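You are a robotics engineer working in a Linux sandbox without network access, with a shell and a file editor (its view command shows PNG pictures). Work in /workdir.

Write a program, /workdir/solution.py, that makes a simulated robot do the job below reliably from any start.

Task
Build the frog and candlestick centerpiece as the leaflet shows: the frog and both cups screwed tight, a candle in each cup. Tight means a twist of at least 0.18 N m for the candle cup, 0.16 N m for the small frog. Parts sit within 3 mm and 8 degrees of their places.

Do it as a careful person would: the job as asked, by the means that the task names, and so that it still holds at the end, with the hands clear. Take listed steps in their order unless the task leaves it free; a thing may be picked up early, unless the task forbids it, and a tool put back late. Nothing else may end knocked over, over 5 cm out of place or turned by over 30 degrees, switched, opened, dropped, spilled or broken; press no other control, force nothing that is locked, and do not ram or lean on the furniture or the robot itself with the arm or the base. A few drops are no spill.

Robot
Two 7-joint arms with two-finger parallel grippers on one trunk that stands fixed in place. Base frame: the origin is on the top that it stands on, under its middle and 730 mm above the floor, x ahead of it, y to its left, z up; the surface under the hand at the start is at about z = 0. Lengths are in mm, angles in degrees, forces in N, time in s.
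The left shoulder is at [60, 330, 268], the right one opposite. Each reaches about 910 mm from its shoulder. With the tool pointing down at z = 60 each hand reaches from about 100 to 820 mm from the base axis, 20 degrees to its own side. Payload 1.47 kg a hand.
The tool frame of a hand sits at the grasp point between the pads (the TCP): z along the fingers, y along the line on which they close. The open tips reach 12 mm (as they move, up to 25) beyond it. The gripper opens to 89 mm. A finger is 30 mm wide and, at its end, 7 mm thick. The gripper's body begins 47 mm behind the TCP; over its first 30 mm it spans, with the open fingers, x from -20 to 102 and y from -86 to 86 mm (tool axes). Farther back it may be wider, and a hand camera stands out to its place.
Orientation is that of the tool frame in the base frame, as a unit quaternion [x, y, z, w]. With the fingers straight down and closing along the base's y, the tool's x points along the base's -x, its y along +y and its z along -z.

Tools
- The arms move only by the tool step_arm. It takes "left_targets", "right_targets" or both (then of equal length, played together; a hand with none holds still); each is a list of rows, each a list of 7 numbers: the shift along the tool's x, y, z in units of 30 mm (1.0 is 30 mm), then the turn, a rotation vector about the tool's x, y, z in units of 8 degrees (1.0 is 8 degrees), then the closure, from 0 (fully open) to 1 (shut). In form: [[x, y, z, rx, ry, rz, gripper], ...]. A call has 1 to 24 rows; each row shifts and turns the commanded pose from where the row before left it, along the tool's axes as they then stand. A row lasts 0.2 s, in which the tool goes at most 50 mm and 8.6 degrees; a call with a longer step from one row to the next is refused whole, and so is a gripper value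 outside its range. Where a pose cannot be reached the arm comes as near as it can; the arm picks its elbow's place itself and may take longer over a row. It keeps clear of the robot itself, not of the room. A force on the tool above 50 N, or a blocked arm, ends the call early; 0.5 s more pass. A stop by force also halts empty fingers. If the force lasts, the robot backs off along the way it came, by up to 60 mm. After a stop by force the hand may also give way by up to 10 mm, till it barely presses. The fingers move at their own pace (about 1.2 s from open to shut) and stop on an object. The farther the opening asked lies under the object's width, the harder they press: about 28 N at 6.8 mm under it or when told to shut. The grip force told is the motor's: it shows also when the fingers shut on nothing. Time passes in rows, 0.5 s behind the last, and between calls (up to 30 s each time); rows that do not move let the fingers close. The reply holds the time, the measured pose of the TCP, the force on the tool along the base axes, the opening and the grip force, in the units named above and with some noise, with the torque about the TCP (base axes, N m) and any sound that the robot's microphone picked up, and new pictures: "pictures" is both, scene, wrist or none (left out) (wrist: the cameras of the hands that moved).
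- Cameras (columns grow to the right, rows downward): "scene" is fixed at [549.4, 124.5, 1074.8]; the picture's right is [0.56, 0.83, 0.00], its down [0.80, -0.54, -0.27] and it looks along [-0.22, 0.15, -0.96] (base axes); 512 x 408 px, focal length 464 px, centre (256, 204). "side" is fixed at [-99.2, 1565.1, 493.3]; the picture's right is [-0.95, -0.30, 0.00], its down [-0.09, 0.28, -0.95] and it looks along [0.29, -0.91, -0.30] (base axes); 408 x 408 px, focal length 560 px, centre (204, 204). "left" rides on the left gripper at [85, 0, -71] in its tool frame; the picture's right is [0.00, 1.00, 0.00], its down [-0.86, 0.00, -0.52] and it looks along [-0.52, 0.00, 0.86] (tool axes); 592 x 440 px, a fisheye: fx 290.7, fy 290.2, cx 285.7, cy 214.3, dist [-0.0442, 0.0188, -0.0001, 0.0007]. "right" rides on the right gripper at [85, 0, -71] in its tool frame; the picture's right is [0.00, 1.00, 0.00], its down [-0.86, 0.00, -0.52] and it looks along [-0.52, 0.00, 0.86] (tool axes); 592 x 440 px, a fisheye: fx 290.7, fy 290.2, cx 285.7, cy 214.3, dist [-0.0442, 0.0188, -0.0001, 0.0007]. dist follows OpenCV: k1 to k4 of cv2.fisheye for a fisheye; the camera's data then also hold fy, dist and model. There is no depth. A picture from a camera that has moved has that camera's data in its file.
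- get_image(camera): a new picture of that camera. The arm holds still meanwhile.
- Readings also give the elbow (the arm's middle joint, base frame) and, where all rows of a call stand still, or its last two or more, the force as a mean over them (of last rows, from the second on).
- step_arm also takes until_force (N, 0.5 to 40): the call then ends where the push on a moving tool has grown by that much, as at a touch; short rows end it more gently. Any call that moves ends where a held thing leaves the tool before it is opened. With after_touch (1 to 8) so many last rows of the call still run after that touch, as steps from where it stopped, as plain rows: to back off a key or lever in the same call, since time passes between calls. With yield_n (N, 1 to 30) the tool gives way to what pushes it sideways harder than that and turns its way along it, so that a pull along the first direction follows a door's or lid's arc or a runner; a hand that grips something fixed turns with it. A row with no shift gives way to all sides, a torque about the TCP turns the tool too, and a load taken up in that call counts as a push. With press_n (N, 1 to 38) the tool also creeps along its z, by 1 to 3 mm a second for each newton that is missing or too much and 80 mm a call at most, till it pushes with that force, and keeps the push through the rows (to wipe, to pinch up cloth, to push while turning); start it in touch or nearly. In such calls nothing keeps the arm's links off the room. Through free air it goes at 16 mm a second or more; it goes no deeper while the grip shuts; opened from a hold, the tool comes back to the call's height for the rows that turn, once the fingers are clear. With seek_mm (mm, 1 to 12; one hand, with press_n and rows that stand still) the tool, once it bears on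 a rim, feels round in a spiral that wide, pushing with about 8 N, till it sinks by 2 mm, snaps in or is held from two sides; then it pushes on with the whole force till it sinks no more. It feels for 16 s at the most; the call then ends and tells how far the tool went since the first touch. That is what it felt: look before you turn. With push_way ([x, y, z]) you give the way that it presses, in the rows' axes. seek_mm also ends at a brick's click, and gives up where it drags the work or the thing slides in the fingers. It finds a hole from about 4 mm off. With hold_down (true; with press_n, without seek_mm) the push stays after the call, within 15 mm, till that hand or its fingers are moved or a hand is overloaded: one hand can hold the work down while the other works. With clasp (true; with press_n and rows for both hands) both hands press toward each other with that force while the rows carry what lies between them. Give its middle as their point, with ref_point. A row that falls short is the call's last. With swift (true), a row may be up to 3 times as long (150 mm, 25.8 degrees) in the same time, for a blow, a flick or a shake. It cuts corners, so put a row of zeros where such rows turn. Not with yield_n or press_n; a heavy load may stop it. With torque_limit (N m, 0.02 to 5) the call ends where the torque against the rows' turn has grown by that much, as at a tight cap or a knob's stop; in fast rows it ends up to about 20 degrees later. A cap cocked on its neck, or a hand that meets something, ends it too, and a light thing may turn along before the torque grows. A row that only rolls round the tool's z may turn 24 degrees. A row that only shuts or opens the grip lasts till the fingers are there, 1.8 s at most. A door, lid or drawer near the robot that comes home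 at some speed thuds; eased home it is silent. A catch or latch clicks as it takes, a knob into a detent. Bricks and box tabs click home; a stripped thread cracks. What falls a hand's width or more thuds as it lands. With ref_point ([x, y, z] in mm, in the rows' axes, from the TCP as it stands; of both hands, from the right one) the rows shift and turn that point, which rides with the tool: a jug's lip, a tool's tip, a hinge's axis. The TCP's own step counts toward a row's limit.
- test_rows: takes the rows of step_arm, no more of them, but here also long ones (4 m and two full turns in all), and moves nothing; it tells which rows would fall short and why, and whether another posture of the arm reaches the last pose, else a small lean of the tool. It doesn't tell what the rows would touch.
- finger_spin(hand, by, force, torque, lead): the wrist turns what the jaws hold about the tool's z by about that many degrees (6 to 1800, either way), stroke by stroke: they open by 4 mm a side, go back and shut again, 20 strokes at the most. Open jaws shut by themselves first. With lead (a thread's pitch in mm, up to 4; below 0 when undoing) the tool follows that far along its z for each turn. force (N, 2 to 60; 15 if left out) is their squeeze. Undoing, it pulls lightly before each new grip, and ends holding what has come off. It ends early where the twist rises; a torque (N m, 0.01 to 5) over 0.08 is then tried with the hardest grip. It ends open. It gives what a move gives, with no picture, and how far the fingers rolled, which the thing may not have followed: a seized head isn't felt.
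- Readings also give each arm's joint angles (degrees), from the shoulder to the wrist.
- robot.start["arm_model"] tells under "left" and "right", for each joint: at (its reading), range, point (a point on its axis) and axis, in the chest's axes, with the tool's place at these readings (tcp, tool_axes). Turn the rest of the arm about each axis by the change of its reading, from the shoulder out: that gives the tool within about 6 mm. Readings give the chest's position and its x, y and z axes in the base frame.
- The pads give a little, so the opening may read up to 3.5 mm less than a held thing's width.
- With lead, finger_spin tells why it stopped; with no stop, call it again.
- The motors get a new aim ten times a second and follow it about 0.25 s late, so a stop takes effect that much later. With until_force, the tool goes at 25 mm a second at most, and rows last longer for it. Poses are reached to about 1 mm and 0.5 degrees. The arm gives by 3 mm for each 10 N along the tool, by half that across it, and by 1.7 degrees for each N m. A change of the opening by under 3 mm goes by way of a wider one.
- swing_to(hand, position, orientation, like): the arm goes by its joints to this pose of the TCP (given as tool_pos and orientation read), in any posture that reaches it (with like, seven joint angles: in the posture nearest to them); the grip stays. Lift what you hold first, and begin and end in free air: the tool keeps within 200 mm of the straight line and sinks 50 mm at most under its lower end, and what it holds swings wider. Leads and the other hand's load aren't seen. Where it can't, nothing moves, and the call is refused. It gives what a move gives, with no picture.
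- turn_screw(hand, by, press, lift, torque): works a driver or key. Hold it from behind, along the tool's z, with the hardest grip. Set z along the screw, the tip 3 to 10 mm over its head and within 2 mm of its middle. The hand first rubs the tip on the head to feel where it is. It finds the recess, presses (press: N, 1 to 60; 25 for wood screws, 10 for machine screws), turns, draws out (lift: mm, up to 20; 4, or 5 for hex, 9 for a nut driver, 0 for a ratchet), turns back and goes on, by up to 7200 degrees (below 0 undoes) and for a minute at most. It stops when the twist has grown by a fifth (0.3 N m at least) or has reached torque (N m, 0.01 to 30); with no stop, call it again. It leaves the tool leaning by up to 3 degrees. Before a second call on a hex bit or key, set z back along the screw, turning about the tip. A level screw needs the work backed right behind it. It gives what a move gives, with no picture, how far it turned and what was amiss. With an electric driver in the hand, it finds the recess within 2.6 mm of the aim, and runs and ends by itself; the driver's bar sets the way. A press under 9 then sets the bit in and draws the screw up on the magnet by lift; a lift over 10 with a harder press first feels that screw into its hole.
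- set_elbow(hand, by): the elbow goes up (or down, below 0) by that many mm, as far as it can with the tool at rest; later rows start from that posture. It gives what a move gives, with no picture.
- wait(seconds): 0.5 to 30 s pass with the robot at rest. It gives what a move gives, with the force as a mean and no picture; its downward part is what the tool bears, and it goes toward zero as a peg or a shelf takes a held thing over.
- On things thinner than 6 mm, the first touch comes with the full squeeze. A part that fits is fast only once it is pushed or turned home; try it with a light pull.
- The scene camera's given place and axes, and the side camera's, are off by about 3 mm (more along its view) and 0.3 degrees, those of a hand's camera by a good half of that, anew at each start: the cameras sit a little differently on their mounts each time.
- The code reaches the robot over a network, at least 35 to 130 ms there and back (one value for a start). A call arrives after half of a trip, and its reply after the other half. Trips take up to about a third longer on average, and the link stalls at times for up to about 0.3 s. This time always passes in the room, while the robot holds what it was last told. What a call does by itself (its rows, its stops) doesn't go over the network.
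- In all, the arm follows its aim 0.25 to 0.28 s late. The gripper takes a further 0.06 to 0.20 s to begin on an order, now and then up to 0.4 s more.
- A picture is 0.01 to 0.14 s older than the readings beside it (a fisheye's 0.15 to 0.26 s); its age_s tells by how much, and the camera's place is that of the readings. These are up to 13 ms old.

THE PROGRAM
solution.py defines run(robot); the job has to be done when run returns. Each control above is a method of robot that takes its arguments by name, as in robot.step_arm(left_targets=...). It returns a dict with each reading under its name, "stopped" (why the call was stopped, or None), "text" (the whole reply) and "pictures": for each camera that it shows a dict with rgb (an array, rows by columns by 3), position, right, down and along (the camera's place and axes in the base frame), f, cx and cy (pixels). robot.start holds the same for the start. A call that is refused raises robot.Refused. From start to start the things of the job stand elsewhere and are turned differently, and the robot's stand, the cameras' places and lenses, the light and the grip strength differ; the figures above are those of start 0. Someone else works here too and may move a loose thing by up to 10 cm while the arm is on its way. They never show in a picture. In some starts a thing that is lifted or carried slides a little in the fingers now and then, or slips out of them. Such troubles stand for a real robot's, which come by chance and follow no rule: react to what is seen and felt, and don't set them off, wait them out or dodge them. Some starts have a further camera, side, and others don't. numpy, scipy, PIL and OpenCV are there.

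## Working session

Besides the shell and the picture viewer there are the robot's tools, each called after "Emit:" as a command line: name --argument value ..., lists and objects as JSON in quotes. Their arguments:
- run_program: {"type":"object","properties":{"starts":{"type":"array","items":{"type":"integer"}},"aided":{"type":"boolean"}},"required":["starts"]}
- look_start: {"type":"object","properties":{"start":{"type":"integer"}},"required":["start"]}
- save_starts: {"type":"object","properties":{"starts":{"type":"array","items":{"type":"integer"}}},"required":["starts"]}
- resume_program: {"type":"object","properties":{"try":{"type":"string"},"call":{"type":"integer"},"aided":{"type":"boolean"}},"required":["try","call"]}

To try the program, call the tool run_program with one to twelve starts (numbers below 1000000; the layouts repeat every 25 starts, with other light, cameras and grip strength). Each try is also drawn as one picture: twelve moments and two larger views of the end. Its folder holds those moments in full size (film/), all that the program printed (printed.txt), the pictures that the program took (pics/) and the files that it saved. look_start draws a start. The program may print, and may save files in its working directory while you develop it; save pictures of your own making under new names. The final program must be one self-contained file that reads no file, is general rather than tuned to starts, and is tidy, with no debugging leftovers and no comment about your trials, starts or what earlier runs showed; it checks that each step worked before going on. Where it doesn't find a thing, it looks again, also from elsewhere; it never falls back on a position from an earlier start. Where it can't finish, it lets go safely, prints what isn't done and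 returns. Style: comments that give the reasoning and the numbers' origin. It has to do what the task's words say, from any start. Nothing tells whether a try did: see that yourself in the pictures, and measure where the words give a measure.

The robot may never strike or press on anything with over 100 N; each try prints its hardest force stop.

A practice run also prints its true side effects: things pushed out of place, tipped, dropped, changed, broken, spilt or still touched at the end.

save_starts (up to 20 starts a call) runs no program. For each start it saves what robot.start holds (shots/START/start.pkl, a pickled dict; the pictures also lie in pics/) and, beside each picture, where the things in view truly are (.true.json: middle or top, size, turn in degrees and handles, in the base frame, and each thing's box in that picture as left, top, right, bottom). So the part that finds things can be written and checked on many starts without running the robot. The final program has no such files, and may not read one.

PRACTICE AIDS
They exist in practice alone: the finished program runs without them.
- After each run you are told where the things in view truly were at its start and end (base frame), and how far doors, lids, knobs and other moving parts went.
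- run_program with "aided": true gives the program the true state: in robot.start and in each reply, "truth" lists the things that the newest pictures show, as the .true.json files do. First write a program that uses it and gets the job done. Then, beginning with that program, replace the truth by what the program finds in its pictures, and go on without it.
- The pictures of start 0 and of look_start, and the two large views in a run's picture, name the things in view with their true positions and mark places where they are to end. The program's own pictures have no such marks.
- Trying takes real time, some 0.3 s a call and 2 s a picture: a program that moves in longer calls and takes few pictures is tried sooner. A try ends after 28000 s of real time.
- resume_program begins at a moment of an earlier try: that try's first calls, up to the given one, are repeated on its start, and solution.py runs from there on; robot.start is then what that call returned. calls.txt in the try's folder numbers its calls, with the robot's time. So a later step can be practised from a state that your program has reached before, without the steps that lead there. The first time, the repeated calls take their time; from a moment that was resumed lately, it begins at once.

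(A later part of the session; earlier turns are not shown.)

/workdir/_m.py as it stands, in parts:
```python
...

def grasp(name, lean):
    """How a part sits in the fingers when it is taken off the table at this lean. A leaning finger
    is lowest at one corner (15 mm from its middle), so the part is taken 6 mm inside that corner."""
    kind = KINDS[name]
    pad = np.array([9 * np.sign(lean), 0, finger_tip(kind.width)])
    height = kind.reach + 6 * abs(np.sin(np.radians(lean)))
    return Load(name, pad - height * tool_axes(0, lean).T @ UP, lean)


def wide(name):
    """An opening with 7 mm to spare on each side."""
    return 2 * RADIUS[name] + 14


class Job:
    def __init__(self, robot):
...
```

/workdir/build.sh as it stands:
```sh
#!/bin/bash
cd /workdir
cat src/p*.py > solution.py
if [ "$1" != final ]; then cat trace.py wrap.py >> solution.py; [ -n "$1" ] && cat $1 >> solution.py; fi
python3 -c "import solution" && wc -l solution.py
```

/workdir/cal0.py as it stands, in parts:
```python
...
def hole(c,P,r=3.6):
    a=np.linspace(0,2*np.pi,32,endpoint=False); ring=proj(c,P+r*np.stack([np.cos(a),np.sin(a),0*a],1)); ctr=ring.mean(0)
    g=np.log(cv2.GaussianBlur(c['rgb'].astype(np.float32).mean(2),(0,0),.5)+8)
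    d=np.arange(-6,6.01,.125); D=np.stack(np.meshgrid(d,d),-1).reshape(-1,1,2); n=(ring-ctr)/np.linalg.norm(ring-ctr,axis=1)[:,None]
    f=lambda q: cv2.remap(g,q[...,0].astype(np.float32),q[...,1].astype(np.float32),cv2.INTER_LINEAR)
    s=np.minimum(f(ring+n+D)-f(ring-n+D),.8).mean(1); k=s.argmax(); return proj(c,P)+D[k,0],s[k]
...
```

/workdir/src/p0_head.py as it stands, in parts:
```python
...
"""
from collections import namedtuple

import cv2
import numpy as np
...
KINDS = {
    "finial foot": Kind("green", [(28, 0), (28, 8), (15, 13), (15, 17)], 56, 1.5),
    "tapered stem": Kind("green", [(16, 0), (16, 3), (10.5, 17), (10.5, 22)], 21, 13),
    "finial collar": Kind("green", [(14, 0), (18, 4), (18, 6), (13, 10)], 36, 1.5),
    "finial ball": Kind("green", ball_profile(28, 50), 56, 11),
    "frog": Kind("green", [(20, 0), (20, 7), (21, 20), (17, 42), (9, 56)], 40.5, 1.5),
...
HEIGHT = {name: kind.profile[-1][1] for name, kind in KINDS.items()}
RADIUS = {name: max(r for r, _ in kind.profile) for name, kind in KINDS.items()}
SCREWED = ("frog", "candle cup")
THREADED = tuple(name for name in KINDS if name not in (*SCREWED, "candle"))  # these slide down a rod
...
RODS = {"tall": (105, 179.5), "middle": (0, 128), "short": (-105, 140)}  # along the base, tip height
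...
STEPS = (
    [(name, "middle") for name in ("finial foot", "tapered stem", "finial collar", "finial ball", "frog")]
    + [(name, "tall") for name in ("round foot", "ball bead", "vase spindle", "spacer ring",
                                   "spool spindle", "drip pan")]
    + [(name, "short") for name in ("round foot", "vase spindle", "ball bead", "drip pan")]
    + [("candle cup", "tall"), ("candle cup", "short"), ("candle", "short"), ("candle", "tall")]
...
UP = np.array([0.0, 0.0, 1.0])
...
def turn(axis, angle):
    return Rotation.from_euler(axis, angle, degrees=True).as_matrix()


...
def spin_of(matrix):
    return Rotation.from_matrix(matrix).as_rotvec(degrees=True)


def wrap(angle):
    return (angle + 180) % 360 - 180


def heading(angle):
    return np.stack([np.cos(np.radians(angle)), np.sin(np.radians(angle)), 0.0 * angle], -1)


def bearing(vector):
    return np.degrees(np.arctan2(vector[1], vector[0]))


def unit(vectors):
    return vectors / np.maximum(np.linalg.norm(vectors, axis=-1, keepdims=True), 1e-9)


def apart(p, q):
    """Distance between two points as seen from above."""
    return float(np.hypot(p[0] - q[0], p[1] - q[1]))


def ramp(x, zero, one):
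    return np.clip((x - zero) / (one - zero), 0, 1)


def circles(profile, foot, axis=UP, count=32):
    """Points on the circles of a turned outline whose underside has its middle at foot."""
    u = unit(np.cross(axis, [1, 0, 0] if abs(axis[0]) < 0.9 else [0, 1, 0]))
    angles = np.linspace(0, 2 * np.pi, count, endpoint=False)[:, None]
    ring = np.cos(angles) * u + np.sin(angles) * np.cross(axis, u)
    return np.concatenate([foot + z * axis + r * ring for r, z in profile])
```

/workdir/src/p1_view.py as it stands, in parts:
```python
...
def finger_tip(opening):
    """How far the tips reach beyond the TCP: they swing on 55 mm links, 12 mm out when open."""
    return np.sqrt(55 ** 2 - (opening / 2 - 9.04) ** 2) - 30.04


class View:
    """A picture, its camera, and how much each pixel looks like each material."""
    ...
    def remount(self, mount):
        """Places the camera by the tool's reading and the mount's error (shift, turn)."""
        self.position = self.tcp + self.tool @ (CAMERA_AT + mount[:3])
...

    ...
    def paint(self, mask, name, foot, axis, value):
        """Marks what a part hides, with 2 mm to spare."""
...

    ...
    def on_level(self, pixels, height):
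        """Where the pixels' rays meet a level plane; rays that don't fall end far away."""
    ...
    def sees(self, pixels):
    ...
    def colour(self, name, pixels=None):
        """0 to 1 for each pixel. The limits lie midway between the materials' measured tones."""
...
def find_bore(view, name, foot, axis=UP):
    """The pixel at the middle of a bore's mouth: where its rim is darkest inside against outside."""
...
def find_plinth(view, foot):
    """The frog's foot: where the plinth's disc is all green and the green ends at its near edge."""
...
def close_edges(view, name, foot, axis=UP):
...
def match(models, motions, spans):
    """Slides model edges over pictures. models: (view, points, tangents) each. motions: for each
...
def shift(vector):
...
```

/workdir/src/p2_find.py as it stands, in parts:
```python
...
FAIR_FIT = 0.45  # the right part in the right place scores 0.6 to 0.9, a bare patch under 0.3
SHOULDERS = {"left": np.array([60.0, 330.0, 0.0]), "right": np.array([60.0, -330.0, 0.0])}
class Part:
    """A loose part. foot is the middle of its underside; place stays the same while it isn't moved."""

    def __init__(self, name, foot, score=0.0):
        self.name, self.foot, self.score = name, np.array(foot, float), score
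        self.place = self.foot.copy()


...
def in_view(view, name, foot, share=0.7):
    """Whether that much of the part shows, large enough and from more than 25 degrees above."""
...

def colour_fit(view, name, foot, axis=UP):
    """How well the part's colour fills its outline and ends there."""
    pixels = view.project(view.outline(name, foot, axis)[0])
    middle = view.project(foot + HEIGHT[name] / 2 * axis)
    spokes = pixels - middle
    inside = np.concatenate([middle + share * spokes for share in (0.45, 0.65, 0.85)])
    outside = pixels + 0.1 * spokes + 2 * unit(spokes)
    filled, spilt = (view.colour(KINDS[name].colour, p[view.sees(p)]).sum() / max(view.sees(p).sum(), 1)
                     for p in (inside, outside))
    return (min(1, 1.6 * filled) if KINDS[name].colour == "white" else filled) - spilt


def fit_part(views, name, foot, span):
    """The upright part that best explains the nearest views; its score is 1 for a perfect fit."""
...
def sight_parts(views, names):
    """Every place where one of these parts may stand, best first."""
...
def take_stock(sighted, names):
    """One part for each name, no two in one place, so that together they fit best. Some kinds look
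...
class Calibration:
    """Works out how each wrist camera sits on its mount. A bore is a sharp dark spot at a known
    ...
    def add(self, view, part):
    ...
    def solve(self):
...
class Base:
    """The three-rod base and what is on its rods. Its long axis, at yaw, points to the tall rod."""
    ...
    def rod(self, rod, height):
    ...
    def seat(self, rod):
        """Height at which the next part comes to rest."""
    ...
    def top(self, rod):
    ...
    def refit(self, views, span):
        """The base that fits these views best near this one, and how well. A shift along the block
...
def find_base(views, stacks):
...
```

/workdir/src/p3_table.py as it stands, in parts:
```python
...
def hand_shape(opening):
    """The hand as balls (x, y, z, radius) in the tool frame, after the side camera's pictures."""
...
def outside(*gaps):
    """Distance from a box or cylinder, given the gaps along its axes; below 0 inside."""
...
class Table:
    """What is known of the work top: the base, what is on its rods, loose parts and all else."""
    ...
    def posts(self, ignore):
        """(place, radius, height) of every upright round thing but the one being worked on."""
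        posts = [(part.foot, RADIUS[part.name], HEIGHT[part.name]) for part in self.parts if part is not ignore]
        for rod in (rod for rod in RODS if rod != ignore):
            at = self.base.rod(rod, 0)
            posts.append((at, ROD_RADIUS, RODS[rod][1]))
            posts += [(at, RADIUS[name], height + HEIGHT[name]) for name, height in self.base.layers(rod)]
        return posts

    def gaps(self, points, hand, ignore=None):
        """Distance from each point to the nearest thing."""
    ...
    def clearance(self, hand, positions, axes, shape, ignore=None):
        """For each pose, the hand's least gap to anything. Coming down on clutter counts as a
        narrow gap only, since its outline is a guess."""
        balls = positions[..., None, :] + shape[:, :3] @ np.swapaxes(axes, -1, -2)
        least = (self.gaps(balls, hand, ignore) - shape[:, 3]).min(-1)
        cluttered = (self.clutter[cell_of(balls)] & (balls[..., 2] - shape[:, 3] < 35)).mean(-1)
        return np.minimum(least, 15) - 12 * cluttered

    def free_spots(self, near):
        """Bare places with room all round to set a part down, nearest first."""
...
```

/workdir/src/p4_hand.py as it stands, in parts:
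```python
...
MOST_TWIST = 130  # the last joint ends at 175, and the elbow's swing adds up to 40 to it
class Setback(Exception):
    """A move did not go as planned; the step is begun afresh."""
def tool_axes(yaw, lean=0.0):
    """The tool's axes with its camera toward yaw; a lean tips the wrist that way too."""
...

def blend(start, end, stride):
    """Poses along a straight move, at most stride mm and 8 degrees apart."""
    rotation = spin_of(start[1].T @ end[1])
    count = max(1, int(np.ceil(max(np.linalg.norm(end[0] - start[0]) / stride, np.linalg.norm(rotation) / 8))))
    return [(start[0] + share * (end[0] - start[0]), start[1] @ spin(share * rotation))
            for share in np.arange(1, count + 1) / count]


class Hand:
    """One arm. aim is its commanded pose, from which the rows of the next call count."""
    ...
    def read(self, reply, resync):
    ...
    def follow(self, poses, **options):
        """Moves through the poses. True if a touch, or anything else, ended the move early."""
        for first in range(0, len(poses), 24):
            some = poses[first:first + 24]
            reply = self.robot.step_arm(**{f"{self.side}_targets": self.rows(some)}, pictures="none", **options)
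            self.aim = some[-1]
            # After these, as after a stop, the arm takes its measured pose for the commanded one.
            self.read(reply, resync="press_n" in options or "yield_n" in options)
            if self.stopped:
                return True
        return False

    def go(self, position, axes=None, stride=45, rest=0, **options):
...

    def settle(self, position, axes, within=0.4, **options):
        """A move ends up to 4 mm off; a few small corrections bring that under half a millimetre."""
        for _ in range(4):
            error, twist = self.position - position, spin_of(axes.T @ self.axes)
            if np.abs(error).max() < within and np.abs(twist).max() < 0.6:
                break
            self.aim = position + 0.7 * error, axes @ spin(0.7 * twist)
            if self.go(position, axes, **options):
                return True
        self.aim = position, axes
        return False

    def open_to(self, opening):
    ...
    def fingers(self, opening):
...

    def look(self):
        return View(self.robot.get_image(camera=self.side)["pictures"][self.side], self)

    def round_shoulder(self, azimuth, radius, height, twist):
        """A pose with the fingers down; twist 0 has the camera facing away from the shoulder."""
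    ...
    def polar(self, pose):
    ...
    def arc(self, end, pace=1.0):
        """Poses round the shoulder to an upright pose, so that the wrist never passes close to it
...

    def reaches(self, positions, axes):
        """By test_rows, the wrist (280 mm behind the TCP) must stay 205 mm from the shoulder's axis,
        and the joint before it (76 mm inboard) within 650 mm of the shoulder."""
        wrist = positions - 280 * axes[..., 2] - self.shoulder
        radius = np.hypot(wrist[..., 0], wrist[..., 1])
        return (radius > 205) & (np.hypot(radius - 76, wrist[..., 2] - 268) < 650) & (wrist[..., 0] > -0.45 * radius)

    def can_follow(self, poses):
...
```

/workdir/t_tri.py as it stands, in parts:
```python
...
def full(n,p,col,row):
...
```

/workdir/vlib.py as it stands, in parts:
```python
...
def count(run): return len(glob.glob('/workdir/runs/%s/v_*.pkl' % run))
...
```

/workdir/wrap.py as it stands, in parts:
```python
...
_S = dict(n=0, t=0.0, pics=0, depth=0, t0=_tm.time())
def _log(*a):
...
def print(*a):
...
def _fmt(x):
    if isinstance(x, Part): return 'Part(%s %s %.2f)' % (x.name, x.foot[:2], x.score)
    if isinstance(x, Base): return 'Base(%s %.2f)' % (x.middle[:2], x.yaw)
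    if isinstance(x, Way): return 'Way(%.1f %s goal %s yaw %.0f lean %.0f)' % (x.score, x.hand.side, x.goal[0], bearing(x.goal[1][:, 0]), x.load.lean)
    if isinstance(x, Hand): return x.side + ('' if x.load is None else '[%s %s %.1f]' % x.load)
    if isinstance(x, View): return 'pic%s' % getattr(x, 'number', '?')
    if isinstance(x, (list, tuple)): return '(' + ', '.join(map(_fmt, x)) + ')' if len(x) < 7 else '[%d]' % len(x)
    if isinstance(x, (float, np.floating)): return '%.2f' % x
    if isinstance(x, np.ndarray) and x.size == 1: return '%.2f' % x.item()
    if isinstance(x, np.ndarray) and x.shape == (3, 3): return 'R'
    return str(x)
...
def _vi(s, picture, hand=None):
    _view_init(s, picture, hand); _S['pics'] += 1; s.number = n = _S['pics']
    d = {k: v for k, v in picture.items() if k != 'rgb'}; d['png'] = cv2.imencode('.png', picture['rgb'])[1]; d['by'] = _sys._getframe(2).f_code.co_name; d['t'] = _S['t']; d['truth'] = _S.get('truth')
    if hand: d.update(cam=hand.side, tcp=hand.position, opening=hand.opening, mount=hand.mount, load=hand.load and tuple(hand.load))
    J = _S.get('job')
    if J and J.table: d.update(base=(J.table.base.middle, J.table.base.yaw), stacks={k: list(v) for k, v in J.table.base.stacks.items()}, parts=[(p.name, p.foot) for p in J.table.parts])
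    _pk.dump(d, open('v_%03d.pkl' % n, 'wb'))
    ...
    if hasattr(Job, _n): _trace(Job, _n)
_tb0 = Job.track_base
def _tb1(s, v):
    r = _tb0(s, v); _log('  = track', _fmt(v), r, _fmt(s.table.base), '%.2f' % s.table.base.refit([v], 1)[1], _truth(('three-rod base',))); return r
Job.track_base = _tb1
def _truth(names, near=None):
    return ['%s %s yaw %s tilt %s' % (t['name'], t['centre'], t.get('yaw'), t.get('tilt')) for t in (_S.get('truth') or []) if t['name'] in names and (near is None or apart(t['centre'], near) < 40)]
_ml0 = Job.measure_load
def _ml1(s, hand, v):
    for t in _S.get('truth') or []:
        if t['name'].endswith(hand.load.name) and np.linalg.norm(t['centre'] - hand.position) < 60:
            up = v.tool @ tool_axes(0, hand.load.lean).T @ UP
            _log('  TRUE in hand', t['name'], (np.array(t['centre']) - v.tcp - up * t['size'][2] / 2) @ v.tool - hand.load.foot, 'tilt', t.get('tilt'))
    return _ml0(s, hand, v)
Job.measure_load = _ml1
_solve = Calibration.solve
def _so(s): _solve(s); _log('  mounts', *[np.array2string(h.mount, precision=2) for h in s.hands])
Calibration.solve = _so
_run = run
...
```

```bash
cd /workdir && python3 - <<'E'
def sub(path, old, new, count=1):
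    s=open(path).read(); assert old in s, (path, old); open(path,'w').write(s.replace(old,new,count))
sub('src/p0_head.py','from collections import namedtuple\n','from collections import namedtuple\nfrom contextlib import contextmanager\n')
# hand
sub('src/p4_hand.py','''        for first in range(0, len(poses), 24):
''','''        poses = blend(self.aim, poses[0], 46) + poses[1:]
        for first in range(0, len(poses), 24):
''')
sub('src/p4_hand.py','''    def settle(self''','''    def rise(self, height):
        """Straight up to at least this height, with the fingers down."""
        position, axes = self.aim
        if position[2] < height - 5 or axes[2, 2] > -np.cos(np.radians(2)):
            self.go(position + max(height - position[2], 0) * UP, tool_axes(bearing(axes[:, 0])))

    def settle(self''')
sub('src/p4_hand.py','''    def look(self):''','''    def let_go(self):
        self.fingers(wide(self.load.name))
        self.load = None

    def holds(self):
        """Whether the load is still gripped where it was; the pads give by up to 3.5 mm."""
        return self.opening > KINDS[self.load.name].width - 5

    def underside(self):
        return (self.position + self.axes @ self.load.foot)[2]

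    def look(self):''')
sub('src/p4_hand.py','''def blend(start''','''def wide(name):
    """An opening with 7 mm to spare on each side."""
    return 2 * RADIUS[name] + 14


def blend(start''')
sub('src/p4_hand.py','np.linalg.norm(rotation) / 8))))','np.linalg.norm(rotation) / 8.01))))')
# table
sub('src/p3_table.py','''        posts = [(part.foot, RADIUS[part.name], HEIGHT[part.name]) for part in self.parts if part is not ignore]
''','''        posts = [part.post() for part in self.parts if part is not ignore]
''')
sub('src/p3_table.py','''        least = (self.gaps(balls, hand, ignore) - shape[:, 3]).min(-1)
''','''        over_table = np.where(shape[:, 2] < -45, balls[..., 2], np.inf)  # only fingers may come down to it
        least = (np.minimum(self.gaps(balls, hand, ignore), over_table) - shape[:, 3]).min(-1)
''')
# find
sub('src/p2_find.py','''    """A loose part. foot is the middle of its underside; place stays the same while it isn't moved."""

    def __init__(self, name, foot, score=0.0):
        self.name, self.foot, self.score = name, np.array(foot, float), score
        self.place = self.foot.copy()
''','''    """A loose part. foot is the middle of its underside and axis points from there to its top.
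    place stays the same while the part isn't moved."""

    def __init__(self, name, foot, score=0.0, axis=UP):
        self.name, self.foot, self.score, self.axis = name, np.array(foot, float), score, axis
        self.place, self.upright = self.foot.copy(), axis[2] > 0.999

    def middle(self):
        return self.foot + HEIGHT[self.name] / 2 * self.axis

    def post(self):
        """Place, radius and height of an upright cylinder round the part."""
        if self.upright:
            return self.foot, RADIUS[self.name], self.foot[2] + HEIGHT[self.name]
        points = circles(KINDS[self.name].profile, self.foot, self.axis)
        return self.middle(), max(apart(point, self.middle()) for point in points), points[:, 2].max()
''')
E
cat > src/p5_job.py <<'E'


# -------------------------------------------------------------------------------------- the job

# A held part: the middle of its underside in the tool frame, and the lean that sets it upright.
# A rough one isn't held exactly enough for a rod; it has to be stood on the table first.
Load = namedtuple("Load", "name foot lean rough", defaults=[False])
# How a hand gets to its work: gate is a pose at carrying height, hover is where it takes a look.
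Way = namedtuple("Way", "score hand gate hover goal load")

TIGHT = {"frog": 0.16, "candle cup": 0.18}  # N m, from the task
LIGHT_TOUCH = 3  # seven times the force reading's noise
TWISTS = range(-MOST_TWIST, MOST_TWIST + 1, 10)


class GiveUp(Exception):
    """The job can't be finished."""


def grasp(name, lean, reach=None):
    """How a part sits in the fingers when it is taken off the table at this lean. A leaning finger
    is lowest at one corner (15 mm from its middle), so the part is taken 6 mm inside that corner."""
    kind = KINDS[name]
    pad = np.array([9 * np.sign(lean), 0, finger_tip(kind.width)])
    height = (reach or kind.reach) + 6 * abs(np.sin(np.radians(lean)))
    return Load(name, pad - height * tool_axes(0, lean).T @ UP, lean)


def likeness(way, other):
    """1 for the same way, falling to 0 for one that is turned by 60 degrees or goes elsewhere."""
    if way.hand is not other.hand or apart(way.goal[0], other.goal[0]) > 40:
        return 0
    return ramp(np.linalg.norm(spin_of(way.goal[1].T @ other.goal[1])), 60, 0)


class Job:
    def __init__(self, robot):
        self.robot, self.hands = robot, [Hand(robot, side) for side in SHOULDERS]
        self.calibration, self.table, self.busy = Calibration(self.hands), None, None
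        self.tried = []  # the ways taken in this step
        self.last_seen = None  # where to begin the search for a part that is missing
        self.base_fit = FAIR_FIT  # how well the base has to fit a picture from above a rod

    # ---- getting about

    def carrying_height(self, load=None):
        """30 mm between the tallest thing and the finger tips, or the rim of a tilted load."""
        tallest = max(self.table.base.top(rod) for rod in RODS) if self.table else 0
        return max(270, tallest + 30 + (max(load.foot[2], 25) + 12 if load else 25))

    def park(self, hand):
        self.travel(hand, hand.round_shoulder(90 * hand.outward, 380, 340, np.clip(hand.twist, -90, 90)))

    def call_up(self, hand):
        """One arm works at a time; the other waits out at its side."""
        if self.busy not in (None, hand):
            self.park(self.busy)
        self.busy = hand

    def roomiest_arc(self, hand, gate):
        arcs = [hand.arc(gate, pace) for pace in (1, 0.5, 2, 0.25, 4)]
        if self.table is None:
            return arcs[0]
        shape = hand_shape(hand.opening)
        return max(arcs, key=lambda arc: self.table.clearance(hand, *map(np.array, zip(*arc)), shape).min())

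    def travel(self, hand, gate, rest=0):
        hand.rise(self.carrying_height(hand.load))
        if hand.follow(self.roomiest_arc(hand, gate) + [gate] * rest):
            setback = Setback(hand.stopped)
            self.last_seen = hand.position
            if hand.position[0] < 200:  # the robot's own parts all stand behind the hand
                hand.go(hand.position + [70, 0, 0])
            raise setback

    def ways(self, hand, load, target, back, ignore, twists=TWISTS):
        """Every way for this hand to bring a load's foot to target, scored by the room it leaves.
        The last back mm run along the fingers toward a standing part, otherwise straight down."""
        azimuth, twists = bearing(target - hand.shoulder), np.array(twists)
        axes = np.array([tool_axes(azimuth + twist, load.lean) for twist in twists]).reshape(-1, 3, 3)
        goals = target - axes @ load.foot
        hovers = goals + back * (-axes[..., 2] if isinstance(ignore, Part) and ignore.upright else UP)
        usable = hand.reaches(goals, axes) & hand.reaches(hovers, axes)
        if not usable.any():
            return []
        twists, axes, goals, hovers = twists[usable], axes[usable], goals[usable], hovers[usable]
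        gates = hand.gates(hovers, self.carrying_height(load))
        stations = [(gates + share * (hovers - gates),
                     np.array([tool_axes(azimuth + twist, share * load.lean) for twist in twists]))
                    for share in (0, 0.25, 0.5, 0.75)]
        stations += [(hovers + share * (goals - hovers), axes) for share in (0, 0.4, 0.7, 1)]
        rim = circles([(RADIUS[load.name], 3)], load.foot, axes[0].T @ UP, 8)
        shape = np.vstack([hand_shape(wide(load.name)), np.column_stack([rim, np.full(8, -6)])])
        room = self.table.clearance(hand, *map(np.array, zip(*stations)), shape, ignore).min(0)
        scores = room + np.minimum(room - 3, 0) * 3 - np.abs(twists) / 60 - min(abs(load.lean), 25) / 4
        return [Way(score, hand, (gate, tool_axes(azimuth + twist)), (hover, turned), (goal, turned), load)
                for score, twist, gate, hover, goal, turned in zip(scores, twists, gates, hovers, goals, axes)]

    def choose(self, ways):
        """The best way that the arm can really follow; what has failed once counts for less."""
        ways = [way for way in ways if way.score > -20]
        for way in sorted(ways, key=lambda way: 4 * sum(likeness(way, old) for old in self.tried) - way.score)[:40]:
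            self.call_up(way.hand)
            if way.hand.can_follow(self.roomiest_arc(way.hand, way.gate)[::-3][::-1] + [way.hover, way.goal]):
                self.tried.append(way)
                return way
        raise Setback("no way there")

    @contextmanager
    def visit(self, ways):
        """Brings a hand to the hover pose of the best way and, come what may, back out again."""
        way = self.choose(ways)
        hand = way.hand
        if hand.load is None:
            hand.open_to(wide(way.load.name))
        self.travel(hand, way.gate)
        try:
            if hand.go(*way.hover, rest=2, **({"until_force": 2 * LIGHT_TOUCH} if way.score < 3 else {})):
                raise Setback(hand.stopped)
            yield way
        finally:
            self.last_seen = hand.position
            self.back_off(way)
            hand.go(way.gate[0], tool_axes(bearing(hand.aim[1][:, 0])))

    def back_off(self, way, rest=0):
        """Back to the hover pose's level, parallel to the way in."""
        hand, out = way.hand, unit(way.hover[0] - way.goal[0])
        to_go = (way.hover[0] - hand.aim[0]) @ out
        if to_go > 2:
            hand.go(hand.aim[0] + to_go * out, stride=20, rest=rest)

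    # ---- looking

    def sweep(self):
        """Pictures of the whole table: each hand swings out and back with its camera turned to
        one side and then to the other, so that every spot is seen from several directions."""
        views = []
        for hand in self.hands:
            self.call_up(hand)
            twist, azimuths = 90 * np.sign(hand.twist or 1), [90, 55, 20, -15, -50]
            if hand.load is None:
                hand.open_to(89)
            for azimuth, turned in ([(azimuth, twist) for azimuth in azimuths] + [(-50, 0)]
                                    + [(azimuth, -twist) for azimuth in azimuths[::-1]]):
                height = self.carrying_height(hand.load) + 20
                self.travel(hand, hand.round_shoulder(azimuth * hand.outward, 380, height, turned), rest=2)
                views.append(hand.look())
        return views

    def survey(self):
        for hand in self.hands:
            hand.rise(340)
        for hand in sorted(self.hands, key=lambda hand: -hand.outward * hand.polar(hand.aim)[0]):
            self.park(hand)
        names = [name for name, _ in STEPS]
        views = [View(self.robot.get_image(camera="scene")["pictures"]["scene"])] + self.sweep()
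        sighted = sight_parts(views, set(names))
        for part in take_stock(sighted, names):
            for view in views:
                self.calibration.add(view, part)
        self.calibration.solve()
        for view in views[1:]:
            view.remount(view.hand.mount)
        base = find_base(views, {rod: [] for rod in RODS}) or find_base(self.sweep(), {rod: [] for rod in RODS})
        if base is None:
            raise GiveUp("the base was not found")
        parts = take_stock([fit_part(views, part.name, part.foot, 6) for part in sighted], names)
        self.table = Table(views, base, parts)

    def unclaimed(self, sighted, least, but=None):
        """The first of these sightings that isn't something on the list already."""
        return next((part for part in sighted if part.score > least
                     and self.table.gaps(part.middle(), None, but) > 4), None)

    def check_neighbours(self, view, target):
        """Someone may have moved a part near the hand's way. True if one is now elsewhere."""
        moved = False
        for index, part in enumerate(self.table.parts):
            if (part is not target and part.upright and apart(part.foot, view.tcp) < 200
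                    and in_view(view, part.name, part.foot, 0.9) and fit_part([view], part.name, part.foot, 5).score < 0.3):
                found = self.unclaimed(sight_parts([view], [part.name]), 0.6, part)
                if found and 8 < apart(found.foot, part.foot) < 130:
                    self.table.parts[index], moved = found, True
        return moved

    def look_round(self, near):
        """Pictures of a place from three sides."""
        hand = min(self.hands, key=lambda hand: abs(apart(near, hand.shoulder) - 350))
        self.call_up(hand)
        if hand.load is None:
            hand.open_to(89)
        azimuth = np.clip(bearing(near - hand.shoulder) * hand.outward, -55, 100) * hand.outward
        radius = np.clip(apart(near, hand.shoulder) - 40, 280, 420)
        views, side = [], np.sign(hand.twist or 1)
        for twist in (100 * side, 0, -100 * side):
            self.travel(hand, hand.round_shoulder(azimuth, radius, self.carrying_height(hand.load), twist), rest=2)
            views.append(hand.look())
        return views

    def look_for(self, name):
        """Searches where the part was last seen, then everywhere. True if it is on the list again."""
        views = self.look_round(self.last_seen)
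        part = self.unclaimed(sight_parts(views, [name]), 0.55)
        part = part or self.unclaimed(sight_parts(views + self.sweep(), [name]), 0.55)
        if part:
            self.table.parts.append(part)
        return part is not None

    def track_base(self, view, least):
        """Screwing and feeling push the base about a little. False if it is gone."""
        base = self.table.base
        fits = [base.refit([view], 6)]
        if fits[0][1] < least + 0.1:
            fits += [Base(base.middle + along * heading(base.yaw), base.yaw + turned, base.stacks).refit([view], 6)
                     for along in (-12, 0, 12) for turned in range(-16, 17, 4)]
        fit, score = max(fits, key=lambda fit: fit[1])
        if score > least:
            self.table.base = fit
        return score > least

    def look_for_base(self):
        old = self.table.base
        views = self.look_round(old.middle)
        base = find_base(views, old.stacks) or find_base(views + self.sweep(), old.stacks)
        if base is None:
            raise GiveUp("the base was not found")
        self.table.base = base

    def locate(self, view, part):
        """Corrects a standing part's place from a close picture. False if it doesn't stand there."""
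        seen = fit_part([view], part.name, part.foot, 10)
        if seen.score < FAIR_FIT:
            return False
        if apart(seen.foot, part.foot) > 4:
            part.place = seen.foot.copy()
        part.foot = find_plinth(view, seen.foot) if part.name == "frog" else seen.foot
        self.calibration.add(view, part)
        pixel = find_bore(view, part.name, part.foot) if part.name in THREADED else None
        if pixel is not None:
            part.foot = view.on_level(pixel, part.foot[2] + HEIGHT[part.name]) - HEIGHT[part.name] * UP
        return True

    def still_there(self, view, part):
        """In the hand's shade colours are unsure. 40 % or more of a part's edge shows, under 5 % without it."""
        self.calibration.add(view, part)
        return match([(view, *close_edges(view, part.name, part.foot))], LEVEL_SHIFTS, [4, 4])[1][0] > 0.22

    def look_at_load(self, hand):
        """A picture with the load masked out. If the load has slid down in the fingers, its edges
        fit clearly better lower down, and it is taken to hang there from now on."""
        view, load = hand.look(), hand.load
        down = -tool_axes(0, load.lean).T @ UP
        axis, fits = -view.tool @ down, []
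        for drop in (0, *range(-12, 28, 4)):
            edges = close_edges(view, load.name, view.tcp + view.tool @ (load.foot + drop * down), axis)
            step, share = match([(view, *edges)], [shift(-axis), shift(view.tool[:, 1])], [2.2, 1.5])
            fits.append((share[0], drop + step[0]))
        share, drop = max(fits)
        if share > max(fits[0][0] + 0.1, 0.35):
            hand.load = load._replace(foot=load.foot + drop * down)
        view.paint(view.usable, load.name, view.tcp + view.tool @ hand.load.foot, axis, 0)
        return view

    # ---- taking and setting down

    def rod_ways(self, hand, load, rod):
        if load.rough or (load.name in SCREWED and abs(load.lean) > 2):
            return []
        lowest = self.lowest(load, rod)
        # For screwing the wrist begins wound up, so that it can start the thread in one go.
        return self.ways(hand, load, self.table.base.rod(rod, lowest), self.table.base.top(rod) + 60 - lowest,
                         rod, (100, 110, 120) if load.name in SCREWED else TWISTS)

    def lowest(self, load, rod):
        """How low the load can be taken: to its seat, or till the rod's tip is 4 mm from the palm."""
        return max(self.table.base.seat(rod), RODS[rod][1] - (load.foot[2] + 43))

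    def ways_to(self, part, rod):
        """Ways to take a standing part; leaning ones only where an upright hand has little room."""
        ways, name = [], part.name
        for hand in self.hands:
            for lean in (0, 10, 15, 20, 25, -10, -15, -20, -25):
                load = grasp(name, lean)
                found = self.ways(hand, load, part.foot, HEIGHT[name] - KINDS[name].reach + 40, part)
                # Setting a part down on the way is a detour, and so is a change of arms.
                cost = 8 * (bool(found) and not self.rod_ways(hand, load, rod)) + (hand is not self.busy)
                ways += [way._replace(score=way.score - cost) for way in found]
                if lean == 0 and any(way.score - cost > 11 for way in found):
                    break
        return ways

    def pick(self, name, rod):
        table = self.table
        options = [(way, part) for part in table.parts if part.name == name for way in self.ways_to(part, rod)]
        with self.visit([way for way, _ in options]) as way:
            part = next(part for option, part in options if option is way)
            hand, (goal, axes), planned = way.hand, way.goal, part.foot.copy()
            view = hand.look()
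            neighbour_moved = self.check_neighbours(view, part)
            if not self.locate(view, part):
                table.parts.remove(part)
                raise Setback(f"the {name} is not where it was")
            if neighbour_moved or apart(part.foot, planned) > 5:
                raise Setback("something has been moved")
            self.reach_round(hand, goal + part.foot - planned, axes)
            view = hand.look()
            if not self.still_there(view, part):
                raise Setback(f"the {name} is not between the fingers")
            hand.fingers(0)
            # A wider grip has caught the part askew, such as the frog by its head.
            if not -4 < hand.opening - KINDS[name].width < 2.5:
                hand.fingers(wide(name))
                raise Setback(f"the {name} does not sit right in the grip")
            # The jaws centre a round part; along the pads it stays where it stood.
            foot = (part.foot - hand.position) @ hand.axes * [1, 0, 1]
            if name == "frog":
                pushed = find_plinth(hand.look(), part.foot) - find_plinth(view, part.foot)
                foot = (part.foot + pushed - hand.position) @ hand.axes
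            self.take_up(hand, part, way.load._replace(foot=foot))

    def reach_round(self, hand, goal, axes):
        """Feels its way down round a part; the last 6 mm go in small steps."""
        if (hand.go(goal + 6 * unit(hand.aim[0] - goal), axes, until_force=LIGHT_TOUCH)
                or hand.settle(goal, axes, 0.7, until_force=2 * LIGHT_TOUCH)):
            raise Setback("the fingers did not get round the part")

    def take_up(self, hand, part, load):
        hand.load = load
        self.table.parts.remove(part)
        self.calibration.solve()
        hand.go(hand.aim[0] + 4 * UP)

    def check_load(self, hand):
        """Takes note if the load has slipped out, or slid so far that a narrower part is gripped."""
        if hand.load and not hand.holds():
            hand.fingers(0)
            print(f"the {hand.load.name} has slipped")
            hand.load = hand.load._replace(rough=True) if hand.opening > 8 else None

    def set_down(self, hand, rod=None):
        """Stands the load on a free spot from where an upright hand can take it to its rod."""
        load, table = hand.load, self.table
        takers = [taker for taker in self.hands if rod is None or self.rod_ways(taker, grasp(load.name, 0), rod)]
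        spots = [spot for spot in table.free_spots(table.base.middle)
                 if any(250 < apart(spot, taker.shoulder) < 600 for taker in takers)
                 and 250 < apart(spot, hand.shoulder) < 640 and spot[0] > 130]
        with self.visit([way for spot in spots[:40:5] for way in self.ways(hand, load, spot, 60, None)]) as way:
            self.look_at_load(hand)
            goal, axes = way.goal
            spot = goal + axes @ load.foot
            goal = spot - axes @ hand.load.foot
            if not (hand.go(goal + 8 * UP, until_force=LIGHT_TOUCH)
                    or hand.settle(goal + 5 * UP, axes, 1, until_force=LIGHT_TOUCH)):
                hand.go(goal - 8 * UP, stride=1.5, until_force=2)
            if not hand.holds() or hand.underside() > 12:
                raise Setback(f"the {load.name} did not get down to the table")
            table.parts.append(Part(load.name, (hand.position + hand.axes @ hand.load.foot) * [1, 1, 0]))
            hand.let_go()

    # ---- fitting

    def line_up(self, hand, rod, axes):
        """From the hover pose to 4 mm over the rod's tip or the cup's rim, looking twice on the way."""
        table, mouth = self.table, self.table.base.top(rod)

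        def holding_at(height):
            return table.base.rod(rod, height) - axes @ hand.load.foot

        if not self.track_base(self.look_at_load(hand), self.base_fit):
            raise BaseGone("the base is not where it was")
        if (hand.go(holding_at(mouth + 9), axes, until_force=LIGHT_TOUCH)
                or hand.settle(holding_at(mouth + 4), axes, until_force=LIGHT_TOUCH)):
            raise Setback("something is in the way above the rod")
        # From so close the hand hides much of the base, which fitted a moment ago.
        if not self.track_base(self.look_at_load(hand), FAIR_FIT - 0.1):
            raise Setback("the base does not show as it should")
        if np.linalg.norm(holding_at(mouth + 4) - hand.position) > 1.5:
            hand.settle(holding_at(mouth + 4), axes, until_force=LIGHT_TOUCH)

    def lower(self, hand, height, stride, force):
        """Lowers the load's underside to this height or till it touches, giving way sideways."""
        drop = hand.underside() - height
        return drop > 1 and hand.go(hand.aim[0] - drop * UP, stride=stride, until_force=force, yield_n=1.5)

    def enter(self, hand, mouth):
        """Gets the hole over the rod, or the candle into the cup. A first touch is often only the
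        hole's edge, which a second push gets past; after that the hand feels round for the hole."""
        def on_rim():
            return hand.holds() and hand.underside() > mouth - 3.2

        hand.go(hand.aim[0] - 12 * UP, stride=2, until_force=LIGHT_TOUCH)
        if on_rim():
            self.lower(hand, mouth - 8, 1.5, LIGHT_TOUCH + 1)
        if on_rim():
            hand.follow([hand.aim] * 3, press_n=5, seek_mm=5, push_way=(-hand.axes.T @ UP).tolist())
        return not on_rim()

    def slide_home(self, hand, rod):
        """Takes the load down as far as the hand can go; the rest of the way it falls by itself.
        Where it gets to its seat, the touch there also proves the height of the stack below."""
        lowest = self.lowest(hand.load, rod)
        seated = lowest == self.table.base.seat(rod)
        for force in (6, 10):
            touched = self.lower(hand, lowest - 7 * seated, 5, force)
            if not hand.holds() or hand.underside() < lowest + 5:
                break
        else:
            raise Setback(f"the {hand.load.name} does not go down")
        if seated and hand.holds() and not touched and hand.underside() < lowest - 5:
            print(f"the stack on the {rod} rod is lower than it should be")

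    def screw(self, hand):
        """Starts the thread and makes it tight. False if it does not get tight."""
        start, tight = hand.aim, TIGHT[hand.load.name]
        hand.follow([(start[0], start[1] @ turn("z", 10 * row)) for row in range(1, 23)],
                    press_n=4, torque_limit=0.15, yield_n=2)
        # A thread that has caught holds against a light pull.
        if not hand.go(hand.aim[0] + 8 * UP, stride=1, until_force=LIGHT_TOUCH) or not hand.holds():
            raise Setback("the thread has not caught")
        for _ in range(6):
            # Half as much again as is asked for; the base would turn on the table at twice as much.
            hand.read(self.robot.finger_spin(hand=hand.side, by=1800, force=15, torque=1.5 * tight, lead=0.9), True)
            hand.open_to(hand.opening)
            if hand.stopped and "torque asked for" in hand.stopped and self.resists(hand, 1.2 * tight):
                return True
        return False

    def resists(self, hand, torque):
        """A second, slow try of the twist with a new grip, which a passing jolt can't fool."""
        opening = hand.opening
        hand.fingers(0)
        start = hand.aim
        resisted = hand.follow([(start[0], start[1] @ turn("z", row)) for row in range(1, 11)], torque_limit=torque)
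        hand.fingers(opening)
        return resisted

    def fit(self, hand, ways, rod):
        """Puts the load on its rod. True if it is then seen there."""
        name, base = hand.load.name, self.table.base
        with self.visit(ways) as way:
            self.line_up(hand, rod, way.goal[1])
            entered, tight = self.enter(hand, base.top(rod)), True
            if not hand.holds() or not (entered or name in SCREWED):
                raise Setback(f"the {name} did not go on")
            if name in SCREWED:
                tight = self.screw(hand)
            else:
                self.slide_home(hand, rod)
            hand.let_go()
            if not tight:
                raise GiveUp(f"the {name} does not get tight")
            self.back_off(way, rest=2)
            view = hand.look()
        return self.confirm([view], name, rod)

    def confirm(self, views, name, rod):
        """Enters the part on its rod if its colour shows there."""
        base = self.table.base
        if max(colour_shares(view, name, base.rod(rod, base.seat(rod)))[0] for view in views) < 0.35:
            return False
        base.stacks[rod].append(name)
        self.track_base(views[-1], FAIR_FIT)
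        return True

    # ---- the steps

    def advance(self, name, rod):
        """Does the next thing that this step needs. True once the part is in its place."""
        hand, table = self.busy, self.table
        self.check_load(hand)
        if hand.load:
            ways = self.rod_ways(hand, hand.load, rod)
            if ways:
                return self.fit(hand, ways, rod)
            self.set_down(hand, rod)
            return False
        listed = [part.name for part in table.parts] + sum(table.base.stacks.values(), [])
        if listed.count(name) < [step[0] for step in STEPS].count(name):
            over_rod = apart(self.last_seen, table.base.rod(rod, 0)) < 40 and name not in SCREWED
            if not self.look_for(name):
                # Let go over the rod and nowhere else to be seen, it may well be where it belongs.
                if over_rod and self.confirm(self.look_round(table.base.rod(rod, 0)), name, rod):
                    return True
                raise GiveUp(f"the {name} was not found")
        self.pick(name, rod)
        return False

    def do_step(self, name, rod):
        self.tried, self.last_seen, self.base_fit = [], self.table.base.middle, FAIR_FIT
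        misses = 0
        for _ in range(20):
            try:
                if self.advance(name, rod):
                    return
            except BaseGone as setback:
                print(f"{name}: {setback}")
                self.look_for_base()
                self.base_fit = FAIR_FIT - 0.1  # it has just been found from three sides
            except Setback as setback:
                print(f"{name}: {setback}")
                hand = self.busy
                misses = misses + 1 if hand.load else 0
                if misses >= 3:  # the grip itself may be at fault
                    hand.load = hand.load._replace(rough=True)
        raise GiveUp(f"the {name} could not be put on the {rod} rod")

    def stand_clear(self):
        """Sets down whatever is still held and takes the hand away from the work."""
        for _ in range(4):
            try:
                if self.busy:
                    self.check_load(self.busy)
                    if self.busy.load:
                        self.set_down(self.busy)
                    self.park(self.busy)
                return
            except (Setback, self.robot.Refused) as setback:
                print(f"standing clear: {setback}")


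def run(robot):
    job, to_do = Job(robot), list(STEPS)
    try:
        job.survey()
        while to_do:
            job.do_step(*to_do[0])
            to_do.pop(0)
    except (GiveUp, Setback, robot.Refused) as trouble:
        print(f"Stopped: {trouble}")
    job.stand_clear()
    print("Not done: " + ", ".join(f"{name} on the {rod} rod" for name, rod in to_do) if to_do else "Done.")
E
python3 - <<'E'
def sub(path, old, new, count=1):
    s=open(path).read(); assert old in s, (path, old); open(path,'w').write(s.replace(old,new,count))
sub('/workdir/src/p5_job.py','''def grasp(name''','''class BaseGone(Setback):
    """The base has to be looked for before the step can go on."""


def grasp(name''')
sub('/workdir/src/p4_hand.py','''    def reaches(self''','''    def gates(self, hovers, height):
        """Places at carrying height near these ones, that the arm can swing through freely: within
        its reach, short of the wall's sill, and ahead of the camera pole."""
        out = (hovers - self.shoulder) * [1, 1, 0]
        farthest = 70 + np.sqrt(650 ** 2 - (height + 12) ** 2)
        gates = self.shoulder + np.clip(np.linalg.norm(out, axis=1, keepdims=True), 240, farthest) * unit(out)
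        gates[:, 0] = np.clip(gates[:, 0], np.where(np.abs(gates[:, 1]) < 200, 130, -np.inf), 560)
        return gates + np.maximum(hovers[:, 2:], height) * UP

    def reaches(self''')
sub('/workdir/src/p2_find.py','''def colour_fit(view, name, foot, axis=UP):
    """How well the part's colour fills its outline and ends there."""
''','''def colour_shares(view, name, foot, axis=UP):
    """How much of the part's colour there is inside its outline, and how much just outside."""
''')
sub('/workdir/src/p2_find.py','''    filled, spilt = (view.colour(KINDS[name].colour, p[view.sees(p)]).sum() / max(view.sees(p).sum(), 1)
                     for p in (inside, outside))
''','''    return [view.colour(KINDS[name].colour, p[view.sees(p)]).sum() / max(view.sees(p).sum(), 1)
            for p in (inside, outside)]


def colour_fit(view, name, foot, axis=UP):
    filled, spilt = colour_shares(view, name, foot, axis)
''')
E
cat > trace.py <<'E'
_ENTER = 'do_step pick fit set_down stand_up screw look_for look_for_base slide_home'.split()
_RESULT = 'choose locate unclaimed still_there confirm enter resists'.split()
E
python3 - <<'E'
s=open('/workdir/wrap.py').read()
a=s.index('_tb0 = Job.track_base'); b=s.index('_solve = Calibration.solve')
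s=s[:a]+'''_tb0 = Job.track_base
def _tb1(s, v, least):
    r = _tb0(s, v, least); _log('  = track', _fmt(v), r, _fmt(s.table.base), '%.2f' % s.table.base.refit([v], 1)[1], _truth(('three-rod base',))); return r
Job.track_base = _tb1
def _truth(names, near=None):
    return ['%s %s yaw %s tilt %s' % (t['name'], t['centre'], t.get('yaw'), t.get('tilt')) for t in (_S.get('truth') or []) if t['name'] in names and (near is None or apart(t['centre'], near) < 40)]
_ml0 = Job.look_at_load
def _ml1(s, hand):
    old = hand.load; v = _ml0(s, hand)
    if hand.load is not old: _log('  SLID', _fmt(v), old.foot, hand.load.foot)
    for t in _S.get('truth') or []:
        if t['name'].endswith(hand.load.name) and np.linalg.norm(t['centre'] - hand.position) < 60:
            up = v.tool @ tool_axes(0, hand.load.lean).T @ UP
            _log('  TRUE in hand', t['name'], (np.array(t['centre']) - v.tcp - up * t['size'][2] / 2) @ v.tool - hand.load.foot, 'tilt', t.get('tilt'))
    return v
Job.look_at_load = _ml1
'''+s[b:]
s=s.replace("'[%s %s %.1f]' % x.load","'[%s %s %.1f]%s' % (*x.load[:3], '~' * x.load.rough)")
s=s.replace("return 'Part(%s %s %.2f)' % (x.name, x.foot[:2], x.score)","return 'Part(%s %s %.2f%s)' % (x.name, x.middle()[:2], x.score, '' if x.upright else ' tilt %.0f az %.0f' % (np.degrees(np.arccos(x.axis[2])), bearing(x.axis)))")
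s=s.replace("parts=[(p.name, p.foot) for p in J.table.parts]","parts=[(p.name, p.foot, p.axis) for p in J.table.parts]")
open('/workdir/wrap.py','w').write(s)
E
./build.sh; python3 -c "
import pickle
d=pickle.load(open('/workdir/runs/021_start13/v_078.pkl','rb'))
for t in d['truth'][:3]: print(t)
"; grep -n -B8 -A14 'slipped out' runs/021_start13/log.txt | cut -c1-260
```

```text
1507 solution.py
{'name': 'three-rod base', 'centre': [360.0, 117.0, 90.0], 'size': [300.0, 90.0, 180.0], 'yaw': -95.0, 'tilt': 0, 'foot_top_z': [0.0, 180.0]}
{'name': 'round foot', 'centre': [370.0, 222.0, 31.0], 'size': [50.0, 50.0, 18.0], 'yaw': 69.0, 'tilt': 0, 'foot_top_z': [22.0, 40.0]}
{'name': 'ball bead', 'centre': [371.0, 222.0, 55.0], 'size': [34.0, 34.0, 29.0], 'yaw': 158.0, 'tilt': 0, 'foot_top_z': [40.0, 69.0]}
475- 393  707.0 >> look_for drip pan [ 310.2 -137.6  266.2] 
476- 394  707.9     l step n=1 [ 310.6 -138.   270.7] F [-0.4  0.2 -0.3] T-0.03 op 0.0 20.2 q [25  4] 
477- 395  713.4     l step n=24 [188.5 705.6 334.5] F [-0.6 -0.1 -1.2] T-0.02 op 0.0 20.6 q [-35  14] 
478- 396  714.6     l step n=3 [ 59.2 709.3 342.1] F [ 0.5  0.  -0.2] T-0.02 op 0.0 19.9 q [-41  21] 
479- 397  719.3     r step n=19 [ 282.8 -157.9  267.4] F [-0.7 -1.  -0.1] T0.00 op 88.4 0.1 q [28 79] 
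480- 399  724.2     r step n=16 [ 281.1 -159.   268.1] F [ 0.  -0.6 -0.4] T0.01 op 88.4 0.0 q [ 9 -6] 
481- 401  728.3     r step n=16 [ 280.7 -158.7  268.1] F [-0.1 -0.6  0.3] T0.02 op 88.4 0.1 q [-10 -93] 
482- 402  728.3   = unclaimed (pic76, pic77, pic78) drip pan 0.55 -> Part(drip pan [ 317.2 -133.3] 0.89)
483: 402  728.3 PRINT drip pan: the drip pan slipped out; trying again
484- 402  728.3 >> pick drip pan tall 
485- 404  730.6     r step n=1 [ 280.7 -158.7  268. ] F [ 0.   0.3 -0.2] T-0.01 op 63.7 0.1 q [-10 -93] 
486- 405  734.1     r step n=14 [ 316.2 -133.   268.5] F [ 0.4 -0.1 -0.6] T0.01 op 63.7 0.1 q [ 9 -5] 
487- 406  736.1     r step n=7 [ 314.7 -134.5   73.1] F [ 0.4 -0.2 -0.6] T0.00 op 63.7 0.1 q [12 -4] 
488- 406  736.1   = approach [108] -> Way(15.0 right goal [ 317.2 -133.3   24.1] yaw 37 lean 0)
489- 407  736.1   = locate pic79 Part(drip pan [ 317.2 -133.3] 0.89) 10 -> [ 318.2 -134.     0. ]
490- 408  738.7     r step n=1 until_force=3 [ 314.9 -135.5   30.5] F [-0.1  0.3  0.5] T0.02 op 63.7 0.2 q [13 -1] 
491- 409  739.6     r step n=1 until_force=6 [ 318.  -134.4   25.2] F [ 0.6 -0.1  0.4] T-0.01 op 63.7 0.1 q [13  0] 
492- 410  740.4     r step n=1 until_force=6 [ 318.8 -133.8   24.1] F [ 0.4 -0.1  0.3] T0.00 op 63.7 0.1 q [12  0] 
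493- 411  740.4   = still_there pic80 Part(drip pan [ 318.2 -134. ] 0.89) -> True
494- 412  742.6     r step n=1 [ 318.9 -133.8   24.6] F [-0.2  0.3  0.2] T0.03 op 49.0 27.0 q [12 -1] 
495- 412  742.6   mounts [-0.75  0.14 -0.35 -0.16 -0.07 -0.13] [-4.33  2.11  3.16  0.04 -0.21 -0.08]
496- 413  743.8     r step n=1 [ 318.5 -134.4   28.2] F [ 0.2  0.5 -0.9] T0.00 op 49.0 27.3 q [13 -1] 
497- 414  745.0     r step n=3 [ 317.  -133.5   72.8] F [ 0.2 -0.5 -0.8] T-0.01 op 49.0 26.7 q [12 -3] 
```

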